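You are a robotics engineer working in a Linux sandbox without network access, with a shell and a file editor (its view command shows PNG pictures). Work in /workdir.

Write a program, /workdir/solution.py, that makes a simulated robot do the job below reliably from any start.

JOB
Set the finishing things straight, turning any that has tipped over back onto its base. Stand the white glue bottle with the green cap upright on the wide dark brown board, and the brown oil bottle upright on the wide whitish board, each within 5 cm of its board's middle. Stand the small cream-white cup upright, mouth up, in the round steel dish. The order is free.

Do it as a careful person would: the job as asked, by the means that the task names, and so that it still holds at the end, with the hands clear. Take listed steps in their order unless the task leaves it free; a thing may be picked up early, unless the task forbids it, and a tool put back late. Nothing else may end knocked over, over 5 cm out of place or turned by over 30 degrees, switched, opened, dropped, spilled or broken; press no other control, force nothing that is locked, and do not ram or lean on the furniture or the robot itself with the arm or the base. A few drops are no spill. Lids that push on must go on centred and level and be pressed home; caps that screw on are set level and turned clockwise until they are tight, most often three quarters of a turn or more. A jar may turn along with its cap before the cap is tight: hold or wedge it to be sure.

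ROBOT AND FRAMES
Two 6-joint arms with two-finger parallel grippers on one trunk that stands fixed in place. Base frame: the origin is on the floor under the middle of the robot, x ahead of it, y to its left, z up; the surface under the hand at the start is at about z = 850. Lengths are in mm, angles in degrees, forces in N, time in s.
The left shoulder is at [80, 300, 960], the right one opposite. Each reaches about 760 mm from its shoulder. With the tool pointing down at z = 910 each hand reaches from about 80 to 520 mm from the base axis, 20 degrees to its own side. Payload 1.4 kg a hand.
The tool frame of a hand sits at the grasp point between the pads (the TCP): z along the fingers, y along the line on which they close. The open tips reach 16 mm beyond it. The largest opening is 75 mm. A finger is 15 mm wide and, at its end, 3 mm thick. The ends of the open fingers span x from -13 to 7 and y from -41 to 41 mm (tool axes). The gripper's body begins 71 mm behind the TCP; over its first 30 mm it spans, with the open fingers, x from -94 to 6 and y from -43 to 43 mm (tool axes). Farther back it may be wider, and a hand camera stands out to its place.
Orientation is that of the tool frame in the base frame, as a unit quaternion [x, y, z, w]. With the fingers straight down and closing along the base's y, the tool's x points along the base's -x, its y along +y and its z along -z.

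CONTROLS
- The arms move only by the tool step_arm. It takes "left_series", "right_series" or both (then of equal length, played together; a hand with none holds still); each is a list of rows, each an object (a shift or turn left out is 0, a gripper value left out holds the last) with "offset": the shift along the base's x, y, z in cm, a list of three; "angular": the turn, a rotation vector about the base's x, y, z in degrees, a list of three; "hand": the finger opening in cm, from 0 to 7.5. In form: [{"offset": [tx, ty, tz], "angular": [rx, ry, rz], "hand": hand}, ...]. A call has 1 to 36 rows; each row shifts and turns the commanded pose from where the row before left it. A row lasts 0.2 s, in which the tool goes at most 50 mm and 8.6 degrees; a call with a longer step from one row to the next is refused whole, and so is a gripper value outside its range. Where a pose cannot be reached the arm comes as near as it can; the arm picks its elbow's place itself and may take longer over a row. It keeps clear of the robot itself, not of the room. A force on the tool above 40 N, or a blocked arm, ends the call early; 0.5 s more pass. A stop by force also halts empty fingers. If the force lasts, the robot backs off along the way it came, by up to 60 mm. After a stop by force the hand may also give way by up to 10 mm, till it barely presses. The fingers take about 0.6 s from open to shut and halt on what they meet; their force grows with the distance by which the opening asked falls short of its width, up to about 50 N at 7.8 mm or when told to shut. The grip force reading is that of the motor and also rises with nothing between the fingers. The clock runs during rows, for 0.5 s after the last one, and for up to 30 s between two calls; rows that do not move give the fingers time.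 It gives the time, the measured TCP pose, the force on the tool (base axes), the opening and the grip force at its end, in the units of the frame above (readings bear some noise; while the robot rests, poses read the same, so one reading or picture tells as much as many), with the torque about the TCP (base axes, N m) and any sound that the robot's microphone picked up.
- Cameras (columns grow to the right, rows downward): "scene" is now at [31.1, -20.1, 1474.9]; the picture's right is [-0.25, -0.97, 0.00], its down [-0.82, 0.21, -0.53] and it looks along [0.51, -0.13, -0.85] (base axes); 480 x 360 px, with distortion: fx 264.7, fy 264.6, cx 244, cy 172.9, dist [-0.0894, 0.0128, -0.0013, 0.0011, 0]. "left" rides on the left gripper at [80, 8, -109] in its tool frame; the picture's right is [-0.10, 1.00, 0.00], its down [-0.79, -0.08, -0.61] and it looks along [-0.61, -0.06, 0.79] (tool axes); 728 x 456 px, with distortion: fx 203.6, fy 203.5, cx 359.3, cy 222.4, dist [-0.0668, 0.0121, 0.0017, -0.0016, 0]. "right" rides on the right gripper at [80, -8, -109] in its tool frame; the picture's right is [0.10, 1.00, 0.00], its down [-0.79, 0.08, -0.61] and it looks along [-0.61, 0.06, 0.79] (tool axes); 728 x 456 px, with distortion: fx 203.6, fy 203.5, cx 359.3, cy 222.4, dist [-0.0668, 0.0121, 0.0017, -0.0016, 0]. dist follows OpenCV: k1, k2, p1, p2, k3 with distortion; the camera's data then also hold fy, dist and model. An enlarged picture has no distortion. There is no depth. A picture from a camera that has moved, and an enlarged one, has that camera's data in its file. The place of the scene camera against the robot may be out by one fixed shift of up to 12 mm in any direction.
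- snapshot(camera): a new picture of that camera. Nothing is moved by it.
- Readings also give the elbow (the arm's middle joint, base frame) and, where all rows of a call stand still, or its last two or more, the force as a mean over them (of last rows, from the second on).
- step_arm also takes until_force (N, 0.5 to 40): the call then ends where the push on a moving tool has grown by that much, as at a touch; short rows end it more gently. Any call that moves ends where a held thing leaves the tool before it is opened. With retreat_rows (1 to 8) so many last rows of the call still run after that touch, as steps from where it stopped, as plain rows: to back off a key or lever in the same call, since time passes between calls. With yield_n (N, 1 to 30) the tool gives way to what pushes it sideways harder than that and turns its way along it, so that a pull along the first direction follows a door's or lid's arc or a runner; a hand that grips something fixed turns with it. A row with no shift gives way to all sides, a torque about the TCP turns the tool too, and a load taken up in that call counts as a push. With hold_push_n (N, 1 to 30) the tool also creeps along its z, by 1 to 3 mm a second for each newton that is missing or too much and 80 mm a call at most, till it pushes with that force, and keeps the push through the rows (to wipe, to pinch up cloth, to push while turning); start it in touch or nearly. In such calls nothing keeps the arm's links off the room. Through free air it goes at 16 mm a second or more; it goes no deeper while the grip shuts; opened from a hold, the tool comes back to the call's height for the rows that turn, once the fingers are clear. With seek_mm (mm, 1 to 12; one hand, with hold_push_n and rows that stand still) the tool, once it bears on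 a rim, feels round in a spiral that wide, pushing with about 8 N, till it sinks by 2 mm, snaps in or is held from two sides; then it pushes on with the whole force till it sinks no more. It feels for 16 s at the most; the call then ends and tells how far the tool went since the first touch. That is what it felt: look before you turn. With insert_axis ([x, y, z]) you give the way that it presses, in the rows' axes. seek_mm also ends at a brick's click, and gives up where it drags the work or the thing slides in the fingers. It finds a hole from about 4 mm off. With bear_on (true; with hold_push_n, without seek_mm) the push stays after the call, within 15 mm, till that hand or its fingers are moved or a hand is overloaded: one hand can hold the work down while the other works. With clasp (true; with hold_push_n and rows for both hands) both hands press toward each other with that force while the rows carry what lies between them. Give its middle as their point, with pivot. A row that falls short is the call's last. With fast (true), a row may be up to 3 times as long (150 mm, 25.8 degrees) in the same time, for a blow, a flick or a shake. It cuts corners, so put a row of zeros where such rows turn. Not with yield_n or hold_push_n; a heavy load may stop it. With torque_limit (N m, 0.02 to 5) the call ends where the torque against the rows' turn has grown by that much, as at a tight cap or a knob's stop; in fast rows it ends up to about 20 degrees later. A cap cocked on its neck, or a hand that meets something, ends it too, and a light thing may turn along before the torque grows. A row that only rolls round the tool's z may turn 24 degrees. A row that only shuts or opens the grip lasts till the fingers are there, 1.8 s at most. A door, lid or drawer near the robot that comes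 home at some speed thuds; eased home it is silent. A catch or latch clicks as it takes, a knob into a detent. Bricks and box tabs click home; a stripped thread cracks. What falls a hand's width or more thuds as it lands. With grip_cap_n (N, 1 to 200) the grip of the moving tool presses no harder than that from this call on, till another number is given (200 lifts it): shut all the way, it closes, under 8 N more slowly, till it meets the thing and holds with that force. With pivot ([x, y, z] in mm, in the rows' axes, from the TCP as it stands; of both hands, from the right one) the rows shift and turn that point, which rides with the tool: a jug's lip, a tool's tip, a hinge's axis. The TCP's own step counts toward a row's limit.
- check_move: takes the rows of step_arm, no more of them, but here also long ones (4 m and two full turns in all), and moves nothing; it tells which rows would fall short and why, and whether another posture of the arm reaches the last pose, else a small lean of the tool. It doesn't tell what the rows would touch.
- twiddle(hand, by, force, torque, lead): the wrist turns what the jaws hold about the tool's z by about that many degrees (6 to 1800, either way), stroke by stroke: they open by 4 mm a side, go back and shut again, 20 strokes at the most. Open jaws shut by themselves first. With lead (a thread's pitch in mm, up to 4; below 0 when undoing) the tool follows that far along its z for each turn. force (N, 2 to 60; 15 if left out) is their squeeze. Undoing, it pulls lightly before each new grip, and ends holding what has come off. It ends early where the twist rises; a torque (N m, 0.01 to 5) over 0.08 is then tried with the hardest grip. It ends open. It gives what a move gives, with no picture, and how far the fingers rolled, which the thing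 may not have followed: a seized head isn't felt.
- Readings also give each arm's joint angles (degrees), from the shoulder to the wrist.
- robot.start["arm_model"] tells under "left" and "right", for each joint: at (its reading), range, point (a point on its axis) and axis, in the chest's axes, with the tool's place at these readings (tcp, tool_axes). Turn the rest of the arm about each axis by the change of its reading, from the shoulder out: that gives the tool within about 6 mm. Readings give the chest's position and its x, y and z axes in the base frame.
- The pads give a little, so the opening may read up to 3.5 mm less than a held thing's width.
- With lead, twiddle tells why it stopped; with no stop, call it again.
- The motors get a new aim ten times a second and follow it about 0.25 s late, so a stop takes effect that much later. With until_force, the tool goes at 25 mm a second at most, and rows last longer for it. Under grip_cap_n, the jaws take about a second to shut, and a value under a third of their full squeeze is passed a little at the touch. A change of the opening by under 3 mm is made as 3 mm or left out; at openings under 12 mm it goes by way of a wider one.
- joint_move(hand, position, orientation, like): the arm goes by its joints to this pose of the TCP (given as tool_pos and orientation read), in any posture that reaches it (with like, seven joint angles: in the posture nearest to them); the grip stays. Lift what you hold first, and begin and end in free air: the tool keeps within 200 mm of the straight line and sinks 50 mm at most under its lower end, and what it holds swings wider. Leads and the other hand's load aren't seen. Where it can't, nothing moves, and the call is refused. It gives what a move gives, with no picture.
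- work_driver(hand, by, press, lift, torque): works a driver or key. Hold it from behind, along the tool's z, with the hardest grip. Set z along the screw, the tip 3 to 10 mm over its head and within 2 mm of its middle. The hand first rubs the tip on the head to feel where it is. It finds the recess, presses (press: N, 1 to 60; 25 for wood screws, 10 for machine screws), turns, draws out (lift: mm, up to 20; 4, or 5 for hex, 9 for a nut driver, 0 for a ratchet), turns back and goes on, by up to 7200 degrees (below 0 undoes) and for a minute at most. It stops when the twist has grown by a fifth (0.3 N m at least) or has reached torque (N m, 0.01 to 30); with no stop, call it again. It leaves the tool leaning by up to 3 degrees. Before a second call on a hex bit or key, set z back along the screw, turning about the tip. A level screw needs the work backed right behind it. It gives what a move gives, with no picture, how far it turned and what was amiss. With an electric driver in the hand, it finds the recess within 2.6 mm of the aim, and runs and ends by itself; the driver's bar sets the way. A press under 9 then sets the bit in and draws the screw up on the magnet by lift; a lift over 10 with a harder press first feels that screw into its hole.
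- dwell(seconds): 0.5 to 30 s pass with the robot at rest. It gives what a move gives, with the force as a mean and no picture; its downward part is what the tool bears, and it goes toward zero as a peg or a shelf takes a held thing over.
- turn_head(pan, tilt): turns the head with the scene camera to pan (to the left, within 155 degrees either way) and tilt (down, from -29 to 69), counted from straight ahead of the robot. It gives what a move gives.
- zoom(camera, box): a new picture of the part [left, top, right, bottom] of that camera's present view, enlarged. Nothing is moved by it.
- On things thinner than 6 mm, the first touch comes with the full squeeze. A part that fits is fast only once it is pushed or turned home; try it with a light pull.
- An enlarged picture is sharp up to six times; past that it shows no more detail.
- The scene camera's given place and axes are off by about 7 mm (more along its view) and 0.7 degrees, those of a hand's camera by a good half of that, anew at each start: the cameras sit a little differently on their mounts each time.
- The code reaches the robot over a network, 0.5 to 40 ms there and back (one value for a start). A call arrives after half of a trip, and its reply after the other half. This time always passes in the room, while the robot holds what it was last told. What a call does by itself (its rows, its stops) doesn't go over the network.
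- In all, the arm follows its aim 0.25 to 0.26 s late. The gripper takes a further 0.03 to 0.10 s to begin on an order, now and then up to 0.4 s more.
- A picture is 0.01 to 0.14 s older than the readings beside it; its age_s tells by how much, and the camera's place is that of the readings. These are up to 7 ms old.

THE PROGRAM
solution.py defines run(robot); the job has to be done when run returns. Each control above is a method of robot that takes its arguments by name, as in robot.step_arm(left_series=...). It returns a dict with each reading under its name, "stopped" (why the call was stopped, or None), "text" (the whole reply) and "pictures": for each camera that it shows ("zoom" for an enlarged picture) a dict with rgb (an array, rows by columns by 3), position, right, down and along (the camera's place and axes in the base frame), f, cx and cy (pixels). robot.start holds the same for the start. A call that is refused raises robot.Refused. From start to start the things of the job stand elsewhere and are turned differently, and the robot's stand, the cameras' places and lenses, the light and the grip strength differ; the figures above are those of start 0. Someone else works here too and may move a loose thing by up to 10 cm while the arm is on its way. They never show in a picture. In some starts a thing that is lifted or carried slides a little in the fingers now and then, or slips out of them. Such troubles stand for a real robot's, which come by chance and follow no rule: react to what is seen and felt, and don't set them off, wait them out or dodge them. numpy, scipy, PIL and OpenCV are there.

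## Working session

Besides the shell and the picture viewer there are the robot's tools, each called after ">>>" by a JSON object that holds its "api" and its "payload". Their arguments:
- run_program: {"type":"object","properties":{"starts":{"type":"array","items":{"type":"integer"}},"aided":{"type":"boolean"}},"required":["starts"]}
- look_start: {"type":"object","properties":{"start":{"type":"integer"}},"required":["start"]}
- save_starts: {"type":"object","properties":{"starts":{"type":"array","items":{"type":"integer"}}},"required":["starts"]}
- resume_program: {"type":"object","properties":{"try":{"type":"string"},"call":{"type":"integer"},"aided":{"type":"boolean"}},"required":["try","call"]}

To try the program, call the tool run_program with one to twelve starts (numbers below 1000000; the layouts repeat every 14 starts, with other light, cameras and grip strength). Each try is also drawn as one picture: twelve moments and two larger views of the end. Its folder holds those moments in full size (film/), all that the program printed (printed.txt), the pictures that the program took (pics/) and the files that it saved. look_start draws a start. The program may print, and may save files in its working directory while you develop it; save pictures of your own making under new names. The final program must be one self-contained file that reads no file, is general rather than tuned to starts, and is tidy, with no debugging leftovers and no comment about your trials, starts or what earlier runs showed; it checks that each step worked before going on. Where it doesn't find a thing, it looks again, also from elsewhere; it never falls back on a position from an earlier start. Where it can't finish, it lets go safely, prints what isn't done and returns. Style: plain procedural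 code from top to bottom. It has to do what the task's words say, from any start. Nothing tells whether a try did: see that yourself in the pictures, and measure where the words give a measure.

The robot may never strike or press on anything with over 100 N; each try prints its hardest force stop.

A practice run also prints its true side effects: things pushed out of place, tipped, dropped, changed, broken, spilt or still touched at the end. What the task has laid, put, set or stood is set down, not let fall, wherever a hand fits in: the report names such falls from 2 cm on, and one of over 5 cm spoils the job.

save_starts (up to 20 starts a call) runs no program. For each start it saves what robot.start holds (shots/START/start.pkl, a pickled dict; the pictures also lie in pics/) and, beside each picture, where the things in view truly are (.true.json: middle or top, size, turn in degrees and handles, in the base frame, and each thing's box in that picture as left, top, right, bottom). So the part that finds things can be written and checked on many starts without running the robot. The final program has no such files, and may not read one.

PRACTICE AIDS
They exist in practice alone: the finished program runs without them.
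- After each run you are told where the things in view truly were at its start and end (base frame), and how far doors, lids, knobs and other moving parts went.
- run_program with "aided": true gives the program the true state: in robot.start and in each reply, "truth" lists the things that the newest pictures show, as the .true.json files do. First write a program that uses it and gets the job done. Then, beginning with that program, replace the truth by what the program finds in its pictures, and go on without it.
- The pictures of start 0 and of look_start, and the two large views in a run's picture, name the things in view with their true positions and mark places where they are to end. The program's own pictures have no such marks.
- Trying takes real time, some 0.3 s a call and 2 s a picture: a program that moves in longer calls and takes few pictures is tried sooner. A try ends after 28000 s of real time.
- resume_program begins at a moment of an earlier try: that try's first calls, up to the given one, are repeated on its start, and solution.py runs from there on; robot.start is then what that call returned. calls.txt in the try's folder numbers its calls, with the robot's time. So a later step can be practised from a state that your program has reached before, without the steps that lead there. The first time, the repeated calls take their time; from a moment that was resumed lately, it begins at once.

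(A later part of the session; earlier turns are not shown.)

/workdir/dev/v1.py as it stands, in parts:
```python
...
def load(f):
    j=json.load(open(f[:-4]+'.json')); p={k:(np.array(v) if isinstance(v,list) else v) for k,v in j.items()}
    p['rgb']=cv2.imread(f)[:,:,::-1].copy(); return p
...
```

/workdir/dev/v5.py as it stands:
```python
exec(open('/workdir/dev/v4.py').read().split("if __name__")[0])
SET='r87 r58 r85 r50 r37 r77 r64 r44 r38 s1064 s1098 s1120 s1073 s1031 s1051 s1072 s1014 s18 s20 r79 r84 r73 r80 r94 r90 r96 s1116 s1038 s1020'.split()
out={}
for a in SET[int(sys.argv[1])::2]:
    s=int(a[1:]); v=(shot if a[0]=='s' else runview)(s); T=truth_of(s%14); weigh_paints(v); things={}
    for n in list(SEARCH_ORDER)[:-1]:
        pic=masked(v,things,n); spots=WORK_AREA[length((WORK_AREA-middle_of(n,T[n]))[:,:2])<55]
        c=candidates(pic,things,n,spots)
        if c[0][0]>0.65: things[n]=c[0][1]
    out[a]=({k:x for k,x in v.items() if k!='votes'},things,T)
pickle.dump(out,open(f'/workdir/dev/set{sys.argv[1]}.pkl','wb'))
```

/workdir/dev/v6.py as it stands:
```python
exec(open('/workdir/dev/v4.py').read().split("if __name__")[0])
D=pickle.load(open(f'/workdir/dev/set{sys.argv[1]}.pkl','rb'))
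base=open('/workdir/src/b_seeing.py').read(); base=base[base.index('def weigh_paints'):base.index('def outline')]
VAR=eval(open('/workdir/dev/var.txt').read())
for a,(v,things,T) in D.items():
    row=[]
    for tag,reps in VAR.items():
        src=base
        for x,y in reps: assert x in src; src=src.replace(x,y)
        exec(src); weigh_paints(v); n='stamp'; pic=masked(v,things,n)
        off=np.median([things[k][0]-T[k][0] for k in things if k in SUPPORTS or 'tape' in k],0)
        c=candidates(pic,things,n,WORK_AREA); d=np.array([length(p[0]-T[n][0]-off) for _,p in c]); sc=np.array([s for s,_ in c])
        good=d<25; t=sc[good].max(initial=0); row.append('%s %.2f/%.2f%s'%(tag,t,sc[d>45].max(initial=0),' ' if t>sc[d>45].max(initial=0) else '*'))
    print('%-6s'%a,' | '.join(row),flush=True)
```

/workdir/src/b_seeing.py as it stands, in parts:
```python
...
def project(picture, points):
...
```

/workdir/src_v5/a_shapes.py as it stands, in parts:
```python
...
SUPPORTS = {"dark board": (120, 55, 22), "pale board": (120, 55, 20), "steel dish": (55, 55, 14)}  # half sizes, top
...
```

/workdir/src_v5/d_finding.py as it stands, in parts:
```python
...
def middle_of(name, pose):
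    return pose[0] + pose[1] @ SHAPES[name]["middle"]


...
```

```bash
cd /workdir; export OMP_NUM_THREADS=1 OPENBLAS_NUM_THREADS=1; sed -i "1s/split(\"if __name__\")/split(\"\\\\nif __name__\")/" dev/v5.py dev/v6.py; head -1 dev/v5.py; python dev/v5.py 0 & python dev/v5.py 1; wait;  python dev/v6.py 0 > dev/o1 2>&1 & python dev/v6.py 1 > dev/o2 2>&1; wait; cat dev/o1 dev/o2 | cut -c1-200
```

```text
exec(open('/workdir/dev/v4.py').read().split("\nif __name__")[0])
Traceback (most recent call last):
  File "/workdir/dev/v6.py", line 2, in <module>
    D=pickle.load(open(f'/workdir/dev/set{sys.argv[1]}.pkl','rb'))
                  ~~~~^^^^^^^^^^^^^^^^^^^^^^^^^^^^^^^^^^^^^^^^^^^
FileNotFoundError: [Errno 2] No such file or directory: '/workdir/dev/set0.pkl'
r58    new 0.00/0.88* | nobeech 0.00/0.40* | around1 0.00/0.63* | local 0.00/0.93*
r50    new 0.00/0.58* | nobeech 0.00/0.56* | around1 0.00/0.59* | local 0.00/0.61*
r77    new 0.00/0.76* | nobeech 0.65/0.36  | around1 0.00/0.79* | local 0.00/0.75*
r44    new 0.00/0.81* | nobeech 0.00/0.39* | around1 0.68/0.65  | local 0.00/0.85*
s1064  new 0.00/0.82* | nobeech 0.00/0.81* | around1 0.00/0.81* | local 0.00/0.84*
s1120  new 0.00/0.77* | nobeech 0.00/0.59* | around1 0.00/0.62* | local 0.00/0.81*
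s1031  new 0.00/0.70* | nobeech 0.00/0.68* | around1 0.00/0.70* | local 0.00/0.63*
s1072  new 0.00/0.75* | nobeech 0.00/0.61* | around1 0.00/0.66* | local 0.00/0.74*
s18    new 0.00/0.74* | nobeech 0.00/0.60* | around1 0.00/0.66* | local 0.86/0.73 
r79    new 0.88/0.66  | nobeech 0.87/0.54  | around1 0.89/0.70  | local 0.77/0.67 
r73    new 0.81/0.65  | nobeech 0.80/0.50  | around1 0.72/0.74* | local 0.64/0.62 
r94    new 0.76/0.66  | nobeech 0.77/0.48  | around1 0.72/0.64  | local 0.59/0.65*
r96    new 0.85/0.55  | nobeech 0.83/0.52  | around1 0.86/0.66  | local 0.75/0.50 
s1038  new 0.76/0.45  | nobeech 0.76/0.45  | around1 0.81/0.63  | local 0.68/0.48 Traceback (most recent call last):
  File "/workdir/dev/v5.py", line 5, in <module>
    s=int(a[1:]); v=(shot if a[0]=='s' else runview)(s); T=truth_of(s%14); weigh_paints(v); things={}
                    ~~~~~~~~~~~~~~~~~~~~~~~~~~~~~~~~^^^
  File "<string>", line 4, in shot
FileNotFoundError: [Errno 2] No such file or directory: '/workdir/shots/20/start.pkl'
```

```bash
cd /workdir; export OMP_NUM_THREADS=1 OPENBLAS_NUM_THREADS=1; sed -i 's/ s20 / /' dev/v5.py; sed -i "s/s1020'/s1020 r76'/" dev/v5.py; python dev/v5.py 0 & python dev/v5.py 1; wait; cat > dev/v7.py <<'E'
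exec(open('/workdir/dev/v4.py').read().split("\nif __name__")[0])
D={**pickle.load(open('/workdir/dev/set0.pkl','rb')),**pickle.load(open('/workdir/dev/set1.pkl','rb'))}
ims=[]
for a in 'r87 r58 r85 r50 r37 r77 r44 s1064 s1098 r79 r84 r94'.split():
    v,things,T=D[a]; off=np.median([things[k][0]-T[k][0] for k in things if k in SUPPORTS or 'tape' in k],0)
    c=project(v,middle_of('stamp',T['stamp'])+off).astype(int)
    im=cv2.resize(v['rgb'][c[1]-28:c[1]+28,c[0]-32:c[0]+32,::-1],None,fx=4,fy=4,interpolation=cv2.INTER_CUBIC); cv2.putText(im,a,(3,18),0,0.6,(255,0,0),2); ims.append(im)
cv2.imwrite('/workdir/dev/t.png',np.vstack([np.hstack(ims[i:i+6]) for i in (0,6)]))
E
python dev/v7.py
```

```text
(no output)
```

View /workdir/dev/t.png

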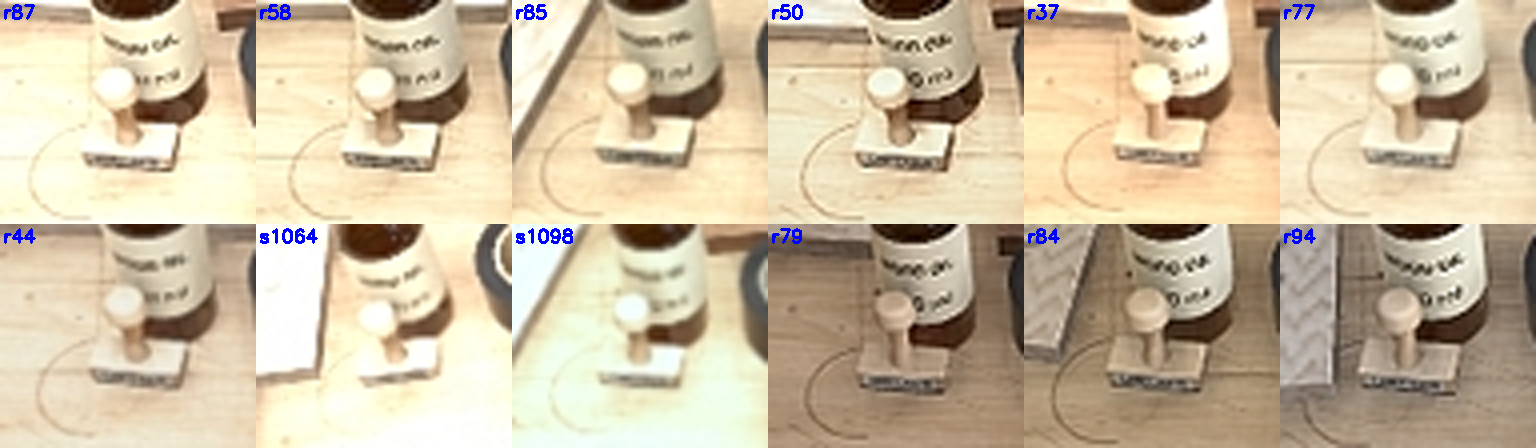

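```bash
cd /workdir; ls; ls src dev; wc -l src/*; cat dev/build.sh; cat dev/var.txt
```

```text
dev
pics
runs
shots
solution.py
src
src_v1
src_v2
src_v3
src_v4
src_v5
start0
dev:
build.sh
e1.py
exp1.py
exp2.py
exp3.py
final_013.py
fit0.py
geo.py
kin.py
lib.py
m0.png
m1.png
m2.png
mont.py
o1
o2
o3
o4
p1.py
p10.py
p2.py
p3.py
p4.py
p5.py
p6.py
p7.py
p8.py
p9.py
q1.py
q2.py
q3.py
r1.py
r2.py
r3.py
r4.py
r5.py
r6.py
s1.py
s2.py
s3.py
s4.py
s5.py
s6.py
set0.pkl
set1.pkl
show.py
summ.py
t.png
t1.py
t2.png
t2.py
t3.py
t4.py
t5.py
t6.py
t7.py
t8.py
t_cup.png
t_dish.png
t_glue.png
t_oil.png
tile.py
u1.py
u2.py
v1.py
v2.py
v3.py
v4.py
v5.py
v6.py
v7.py
var.txt

src:
a_shapes.py
b_seeing.py
c_arm.py
d_finding.py
e_planning.py
f_job.py
z_dev.py
  158 src/a_shapes.py
  194 src/b_seeing.py
  151 src/c_arm.py
  293 src/d_finding.py
  173 src/e_planning.py
  280 src/f_job.py
  102 src/z_dev.py
 1351 total
#!/bin/sh
cd /workdir
if [ "$1" = final ]; then cat src/[a-y]_*.py > solution.py; else cat src/[a-z]_*.py > solution.py; fi
python -c "import ast;ast.parse(open('solution.py').read())" && wc -l solution.py
{'new':[],
 'nobeech':[('(shades > ceiling).any(1))','(shades > ceiling).any(1) & (paint not in ("beech","wood","print")))')],
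 'around1':[('- 0.5 * sample(votes, around','- 1.0 * sample(votes, around')],
 'local':[('    picture["votes"] = {}','    loc = np.log(cv2.medianBlur(picture["rgb"], 61).astype(np.float32) + 25) @ LOGS_TO_TONES\n    common = common + 0.075 / (0.05*0.012*0.012) * (1 + (((picture["tones"] - loc) / [0.05,0.012,0.012]) ** 2).sum(-1) / 4) ** -3.5\n    picture["votes"] = {}')]}
```

```bash
cd /workdir; cat src/a_shapes.py src/b_seeing.py
```

```text
"""Stand the glue bottle, the oil bottle and the cup on their places.

Things are found by fitting their shapes to the head camera's pictures, and are measured again by
the hand camera before they are gripped and while they are held. Grips and paths are chosen for
reach and clearance. After every move the bench is looked over afresh, until all three stand right.

Lengths are in mm and angles in degrees. A pose is a pair (position, rotation matrix); a thing's pose
has its origin in the middle of its base and its z along its axis. A step that fails raises RuntimeError.
"""
from itertools import groupby

import cv2
import numpy as np
from scipy.ndimage import gaussian_filter
from scipy.spatial import cKDTree
from scipy.spatial.transform import Rotation

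BENCH = 850.0
UP = np.array([0.0, 0.0, 1.0])
SIDE = {"right": 1, "left": -1}
RANDOM = np.random.default_rng(0)
RIG = {}  # the robot, its latest readings, and what has been learnt about its arms and cameras
JOBS = {"oil bottle": "pale board", "glue bottle": "dark board", "cup": "steel dish"}
SUPPORTS = {"dark board": (120, 55, 22), "pale board": (120, 55, 20), "steel dish": (55, 55, 14)}  # half sizes, top


# ---------------------------------------------------------------- geometry

def unit(v):
    return v / np.maximum(np.linalg.norm(v, axis=-1, keepdims=True), 1e-9)


def turn(axis, degrees):
    """Rotation matrices about axis 0, 1 or 2, for one angle or an array of them."""
    vectors = np.multiply.outer(degrees, np.eye(3)[axis])
    return Rotation.from_rotvec(vectors.reshape(-1, 3), degrees=True).as_matrix().reshape(vectors.shape + (3,))


def spin(vector):
    return Rotation.from_rotvec(vector, degrees=True).as_matrix()


def carry(pose, points):
    """Points of a frame, given in the frame in which that frame has this pose (or these poses)."""
    return points @ np.swapaxes(pose[1], -1, -2) + pose[0][..., None, :]


def compose(a, b):
    return a[0] + (a[1] @ b[0][..., None])[..., 0], a[1] @ b[1]


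def invert(pose):
    back = np.swapaxes(pose[1], -1, -2)
    return -(back @ pose[0][..., None])[..., 0], back


def pick(poses, index):
    return poses[0][index], poses[1][index]


def shifted(pose, shift):
    return pose[0] + shift, pose[1]


def twist(start, end):
    """The rotation vectors that lead from one rotation matrix to another."""
    return Rotation.from_matrix(end @ np.swapaxes(start, -1, -2)).as_rotvec(degrees=True)


def length(v):
    return np.linalg.norm(v, axis=-1)


def angle(a, b):
    return np.degrees(np.arccos(np.clip((a * b).sum(-1), -1, 1)))


# ---------------------------------------------------------------- shapes

def turned(*profile):
    """Rings of a round part, from (height, radius, paint of the band that ends there)."""
    around = np.radians(np.arange(0, 360, 10))
    return [(np.stack([r * np.cos(around), r * np.sin(around), 0 * around + h], 1), paint)
            for h, r, paint in profile]


def squared(*profile):
    """Rings of a square-cut part, from (height, size along x, size along y, paint)."""
    corners = np.array([[1, 1, 0], [-1, 1, 0], [-1, -1, 0], [1, -1, 0]]) / 2
    return [(corners * [x, y, 0] + h * UP, paint) for h, x, y, paint in profile]


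def solid(*parts):
    """Triangles, painted surface points and edge points of a body made of stacks of rings."""
    triangles, paints, edges = [], [], []
    for part in parts:
        here = np.array([ring for ring, _ in part])
        beside = np.roll(here, -1, 1)
        normals = unit(np.cross(beside[1:] - here[:-1], here[1:] - beside[:-1]))
        for i, j in np.ndindex(normals.shape[:2]):
            a, b, c, d = here[i, j], beside[i, j], beside[i + 1, j], here[i + 1, j]
            triangles += [(a, b, c), (a, c, d)]
            paints += [part[i + 1][1]] * 2
            lines = [(a, b, normals[i - 1, j], part[i][1] != part[i + 1][1])] if i else []
            if abs(d[2] - a[2]) > 2:
                lines.append((a, d, normals[i, j - 1], False))
            for start, end, other, painted in lines:
                count = max(1, round(np.linalg.norm(end - start) / 5))
                marked = painted or other @ normals[i, j] < 0.6
                edges += [(start + (k + 0.5) / count * (end - start), unit(end - start), normals[i, j], other, marked)
                          for k in range(count)]
    triangles = np.array(triangles)
    faces = np.cross(triangles[:, 1] - triangles[:, 0], triangles[:, 2] - triangles[:, 0])
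    areas = np.cumsum(np.linalg.norm(faces, axis=1) / 2)
    picks = RANDOM.permutation(np.searchsorted(areas, np.arange(10, areas[-1], 20)))
    skin = (RANDOM.dirichlet([1, 1, 1], len(picks))[:, :, None] * triangles[picks]).sum(1)
    return {"triangles": triangles, "edges": [np.array(column) for column in zip(*edges)], "skin": skin,
            "normals": unit(faces[picks]), "paints": np.array(paints)[picks],
            "middle": UP * triangles[..., 2].max() / 2}


SHAPES = {
    "glue bottle": solid(turned(
        (0, 0, "white"), (0, 26, "white"), (4, 30, "white"), (34, 30, "white"), (102.5, 30, "mint"),
        (111, 28.7, "white"), (142.5, 13, "white"), (150, 12.5, "white"), (150, 14.3, "green"),
        (171.5, 14.3, "green"), (171.5, 0, "green"))),
    "oil bottle": solid(turned(
        (0, 0, "amber"), (0, 28, "amber"), (4, 32, "amber"), (37.5, 32, "amber"), (115.5, 32, "paper"),
        (122, 31, "amber"), (158, 14, "amber"), (171.5, 12, "amber"), (171.5, 15.7, "cocoa"),
        (191.5, 15.7, "cocoa"), (191.5, 0, "cocoa"))),
    "cup": solid(turned((0, 0, "cream"), (0, 36, "cream"), (46, 44.8, "shade"), (3, 33, "cream"), (3, 0, "cream"))),
    "steel dish": solid(turned(
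        (11, 0, "wood"), (11, 63, "wood"), (42, 74.5, "wood"), (14, 62, "steel"), (14, 0, "steel"))),
    "dark board": solid(squared(
        (0, 0, 0, "walnut"), (0, 240, 110, "walnut"), (22, 240, 110, "walnut"), (22, 0, 0, "walnut"))),
    "pale board": solid(squared(
        (0, 0, 0, "wood"), (0, 240, 110, "wood"), (20, 240, 110, "wood"), (20, 0, 0, "ash"))),
    "tape roll": solid(turned(
        (0, 38, "black"), (0, 57.5, "black"), (48, 57.5, "black"), (48, 41, "black"), (48, 38, "wood"),
        (0, 38, "wood"))),
    "tape measure": solid(squared(
        (0, 0, 0, "navy"), (0, 70, 32, "navy"), (30, 70, 32, "navy"), (44, 65, 32, "navy"), (55, 52, 32, "navy"),
        (63, 30, 30, "navy"), (65, 10, 30, "navy"), (65, 0, 0, "navy"))),
    "stamp": solid(
        squared((0, 0, 0, "print"), (0, 62, 28, "print"), (16, 62, 28, "print"), (16, 0, 0, "beech")),
        turned((16, 9.5, "beech"), (36, 6, "beech"), (58, 9.5, "beech"), (61, 13.5, "beech"), (71, 13.5, "beech"),
               (75, 10.5, "beech"), (78, 5, "beech"), (78, 0, "beech"))),
}


def finger(side, opening):
    """Rings of one finger in the tool frame."""
    rings = []
    for z, back, front, thickness in ((-60, -57, 7, 24.5), (-51, -50, 7, 23), (-14, -25, 7, 6), (5, -12, 6.5, 4),
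                                      (14, -1.5, 6.5, 3), (15, 3, 5, 1)):
        low, high = sorted([side * opening / 2, side * (opening / 2 + thickness)])
        rings.append((np.array([[front, high, z], [back, high, z], [back, low, z], [front, low, z]], float), "black"))
    return rings


# ---------------------------------------------------------------- pictures

# A tone is a colour's log brightness, log red/green and log green/blue.
LOGS_TO_TONES = np.array([[0, 1, 0], [1, -1, 1], [0, 0, -1]], np.float32)
TONES_TO_LOGS = np.linalg.inv(LOGS_TO_TONES)
TONE_STEPS = np.array([0.1, 0.02, 0.02])
SCATTER = RANDOM.normal(size=(4000, 3)) / np.sqrt(RANDOM.chisquare(4, (4000, 1)) / 4)
PAINTS = {  # tones against the bench top, and their spreads
    "green": ((-0.24, -0.22, -0.06), (0.25, 0.14, 0.06)),
    "white": ((0.29, -0.13, -0.14), (0.18, 0.035, 0.045)),
    "mint": ((0.21, -0.25, -0.07), (0.18, 0.055, 0.04)),
    "amber": ((-0.80, 0.16, 0.10), (0.37, 0.12, 0.13)),
    "cocoa": ((-0.78, 0.04, 0.00), (0.20, 0.04, 0.045)),
    "paper": ((0.12, -0.06, -0.03), (0.18, 0.03, 0.03)),
    "cream": ((0.10, -0.07, -0.06), (0.19, 0.025, 0.03)),
    "shade": ((-0.20, -0.07, -0.06), (0.30, 0.03, 0.035)),
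    "wood": ((-0.25, 0.01, 0.02), (0.20, 0.035, 0.035)),
    "steel": ((-0.61, -0.08, -0.10), (0.28, 0.05, 0.05)),
    "black": ((-0.80, -0.08, -0.11), (0.30, 0.045, 0.055)),
    "navy": ((-0.70, -0.12, -0.21), (0.22, 0.08, 0.14)),
    "walnut": ((-0.32, 0.11, 0.02), (0.15, 0.03, 0.035)),
    "ash": ((0.15, -0.06, -0.08), (0.11, 0.02, 0.02)),
    "print": ((-0.27, -0.02, -0.03), (0.17, 0.025, 0.025)),
    "beech": ((0.08, -0.01, -0.01), (0.17, 0.035, 0.03)),
}


def lattice(xs, ys):
    return np.array([[x, y, BENCH] for x in xs for y in ys], float)


def project(picture, points):
    local = (points - picture["position"]) @ np.transpose([picture["right"], picture["down"], picture["along"]])
    depth = np.maximum(local[..., 2], 1)
    x, y = local[..., 0] / depth, local[..., 1] / depth
    if "dist" in picture:
        k1, k2, p1, p2, _ = picture["dist"]
        r2 = x * x + y * y
        gain = 1 + k1 * r2 + k2 * r2 * r2
        x, y = x * gain + 2 * p1 * x * y + p2 * (r2 + 2 * x * x), y * gain + 2 * p2 * x * y + p1 * (r2 + 2 * y * y)
    pixels = [picture["cx"] + picture["f"] * x, picture["cy"] + picture.get("fy", picture["f"]) * y]
    return np.clip(np.stack(pixels, -1), -5000, 5000)


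def placed(camera, pose):
    """A camera or picture that is given in a frame, given in the frame in which that frame has this pose."""
    axes = {axis: pose[1] @ camera[axis] for axis in ("right", "down", "along")}
    return dict(camera, position=pose[0] + pose[1] @ camera["position"], **axes)


def sample(image, pixels):
    """The image's values at a list or table of pixels; zero outside it."""
    table = np.atleast_2d(pixels[..., 0], pixels[..., 1])
    values = cv2.remap(image, table[0].astype(np.float32), table[1].astype(np.float32), cv2.INTER_LINEAR)
    return values.reshape(pixels.shape[:-1] + image.shape[2:])


def ground_range(picture, points):
    return np.linalg.norm((points - picture["position"])[..., :2], axis=-1)


def cover(picture, points, distance):
    """Note that whatever lies farther off than this is hidden within the outline of these points."""
    patch = np.zeros(picture["clear"].shape, np.uint8)
    cv2.fillConvexPoly(patch, cv2.convexHull(project(picture, points).astype(np.int32)), 1)
    patch = cv2.dilate(patch, np.ones((5, 5), np.uint8)) > 0
    picture["clear"][patch] = np.minimum(picture["clear"][patch], distance)


def in_view(picture, points, pixels):
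    return ground_range(picture, points) < sample(picture["clear"], pixels)


def prepare(picture):
    """Add tones to a picture, and a map of how far each pixel has a clear view."""
    logs = np.log(cv2.GaussianBlur(picture["rgb"].astype(np.float32), (0, 0), 0.8) + 25)
    picture["tones"] = logs @ LOGS_TO_TONES
    picture["clear"] = np.pad(np.full(np.subtract(logs.shape[:2], 8), 2000, np.float32), 4)
    return picture


def tone_bins(tones):
    return tuple(np.moveaxis(np.clip(np.round(tones / TONE_STEPS) + 24, 0, 47).astype(int), -1, 0))


def tone_density(tones, counted):
    """A table, by tone_bins, of how densely the counted ones among these tones lie."""
    counts = np.zeros((48, 48, 48))
    np.add.at(counts, tone_bins(tones[counted]), 1)
    return gaussian_filter(counts, 1) / counted.size / TONE_STEPS.prod()


def bench_tone(picture, ceiling):
    """The bench top's tone, with its hue taken from where no colour reaches the camera's ceiling."""
    bench = lattice(range(380, 800, 8), range(-500, 500, 8))
    pixels = project(picture, bench)
    tones = sample(picture["tones"], pixels)[in_view(picture, bench, pixels)]
    brightness, glare = np.median(tones[:, 0]), (tones @ TONES_TO_LOGS - ceiling).max(1)
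    plain = (glare <= max(-0.03, np.percentile(glare, 20))) & (tones[:, 0] > brightness - 0.4)
    return np.append(brightness, np.median(tones[plain, 1:], 0))


def weigh_paints(picture):
    """Add a map for each paint: from 1 where a pixel speaks for that paint to -1 where against it.

    In strong light a paint also shows as what is left of it when its colours are cut off at the ceiling.
    """
    ceiling = np.percentile(picture["tones"] @ TONES_TO_LOGS, 99.8, axis=(0, 1))
    bench = bench_tone(picture, ceiling)
    tones, clear = picture["tones"] - bench, picture["clear"] > 0
    bins = tone_bins(tones)
    common = tone_density(tones, clear)[bins] / clear.mean() + 0.5
    picture["votes"] = {}
    for paint, (mean, spread) in PAINTS.items():
        shades = (bench + mean + SCATTER * spread) @ TONES_TO_LOGS
        density = tone_density(np.minimum(shades, ceiling) @ LOGS_TO_TONES - bench, (shades > ceiling).any(1))[bins]
        density += 0.075 / np.prod(spread) * (1 + (((tones - mean) / spread) ** 2).sum(-1) / 4) ** -3.5
        picture["votes"][paint] = ((density - common) / (density + common)).astype(np.float32)


def likeness(picture, name, poses, count):
    """For each pose, how well the colours there suit the thing and differ from those round it."""
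    shape = SHAPES[name]
    skin, normals, paints = (shape[key][:count] for key in ("skin", "normals", "paints"))
    points = carry(poses, skin)
    weights = np.maximum((unit(picture["position"] - points) * (normals @ np.swapaxes(poses[1], -1, -2))).sum(-1), 0)
    pixels = project(picture, points)
    around = project(picture, carry(poses, skin + 0.35 * (skin - shape["middle"])))
    seen = weights * in_view(picture, points, pixels)
    score = 0
    for paint in set(paints):
        votes, own = picture["votes"][paint], paints == paint
        score += ((sample(votes, pixels[:, own]) - 0.5 * sample(votes, around[:, own])) * seen[:, own]).sum(1)
    return score / (0.5 * seen.sum(1) + 0.5 * weights.sum(1) + 1e-9)


def outline(picture, shape, pose):
    """Points and directions of the edges that a shape in this pose shows to the camera."""
    points, directions, one_side, other_side, marked = shape["edges"]
    eye = (picture["position"] - pose[0]) @ pose[1]
    rays = points - eye
    one, other = (rays * one_side).sum(1) < 0, (rays * other_side).sum(1) < 0
    shown = np.flatnonzero((one != other) | (one & marked))
    a, b, c = (shape["triangles"] - eye).transpose(1, 0, 2)
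    normals = np.cross(b - a, c - a)
    depths = (normals * a).sum(1)
    a, b, c, normals, depths = (v[depths < -1e-6] for v in (a, b, c, normals, depths))
    rays = rays[shown] - 3 * unit(rays[shown])
    behind = (rays @ np.cross(a, b).T < 0) & (rays @ np.cross(b, c).T < 0) & (rays @ np.cross(c, a).T < 0)
    shown = shown[~(behind & (rays @ normals.T < depths)).any(1)]
    return carry(pose, points[shown]), directions[shown] @ pose[1].T


def nearby_edges(picture, points, directions, blur):
    """For each outline point: the way across the outline, the pixels to the picture's edge, and its weight."""
    pixels = project(picture, points)
    along = unit(project(picture, points + 0.1 * directions) - pixels)
    across = along[:, ::-1] * [-1, 1]
    steps = np.arange(-np.ceil(3 * blur) - 1, np.ceil(3 * blur) + 1.1, 0.5)
    probes = pixels[:, None] + steps[:, None] * across[:, None]
    tones = (sample(picture["tones"], probes + along[:, None]) + sample(picture["tones"], probes - along[:, None])) / 2
    change = np.linalg.norm((tones[:, 4:] - tones[:, :-4]) * [1, 3, 3], axis=2)
    peaks = (change[:, 1:-1] >= change[:, 2:]) & (change[:, 1:-1] > change[:, :-2])
    change, steps = change[:, 1:-1], steps[3:-3]
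    weights = peaks * change ** 2 / (change ** 2 + 0.15 ** 2) * np.exp(-steps ** 2 / (2 * blur ** 2))
    weights *= in_view(picture, points[:, None], probes[:, 3:-3])
    return across, (weights * steps).sum(1) / (weights.sum(1) + 1e-9), weights.max(1)


def fit(picture, shape, guess, shifts, turns, blurs):
    """Draw a shape's outline onto the picture's edges; gives the pose and how much of the outline they bear out.

    The pose is free to shift by about shifts (mm) and to turn by about turns (degrees) along the base's axes.
    """
    middle = carry(guess, shape["middle"][None])[0]
    stiffness = 1 / np.square(np.concatenate([np.ones(3) * shifts, np.ones(3) * turns]))
    change, pose = np.zeros(6), guess
    for blur in blurs:
        points, directions = outline(picture, shape, pose)
        pixels = project(picture, points)
        seen = in_view(picture, points, pixels)
        if seen.sum() < 8:
            return guess, 0.0
        across, gaps, weights = nearby_edges(picture, points[seen], directions[seen], blur)
        arms = np.radians(points[seen] - middle - change[:3])
        moves = list(np.eye(3)) + [np.cross(axis, arms) for axis in np.eye(3)]
        slopes = np.array([((project(picture, points[seen] + move) - pixels[seen]) * across).sum(1) for move in moves])
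        pull = slopes * weights / (4 * blur ** 2)
        change += np.linalg.solve(pull @ slopes.T + np.diag(stiffness), pull @ gaps - stiffness * change)
        rotation = spin(change[3:])
        pose = middle + change[:3] + rotation @ (guess[0] - middle), rotation @ guess[1]
    return pose, weights.sum() / max(seen.sum(), 0.5 * len(seen))
```

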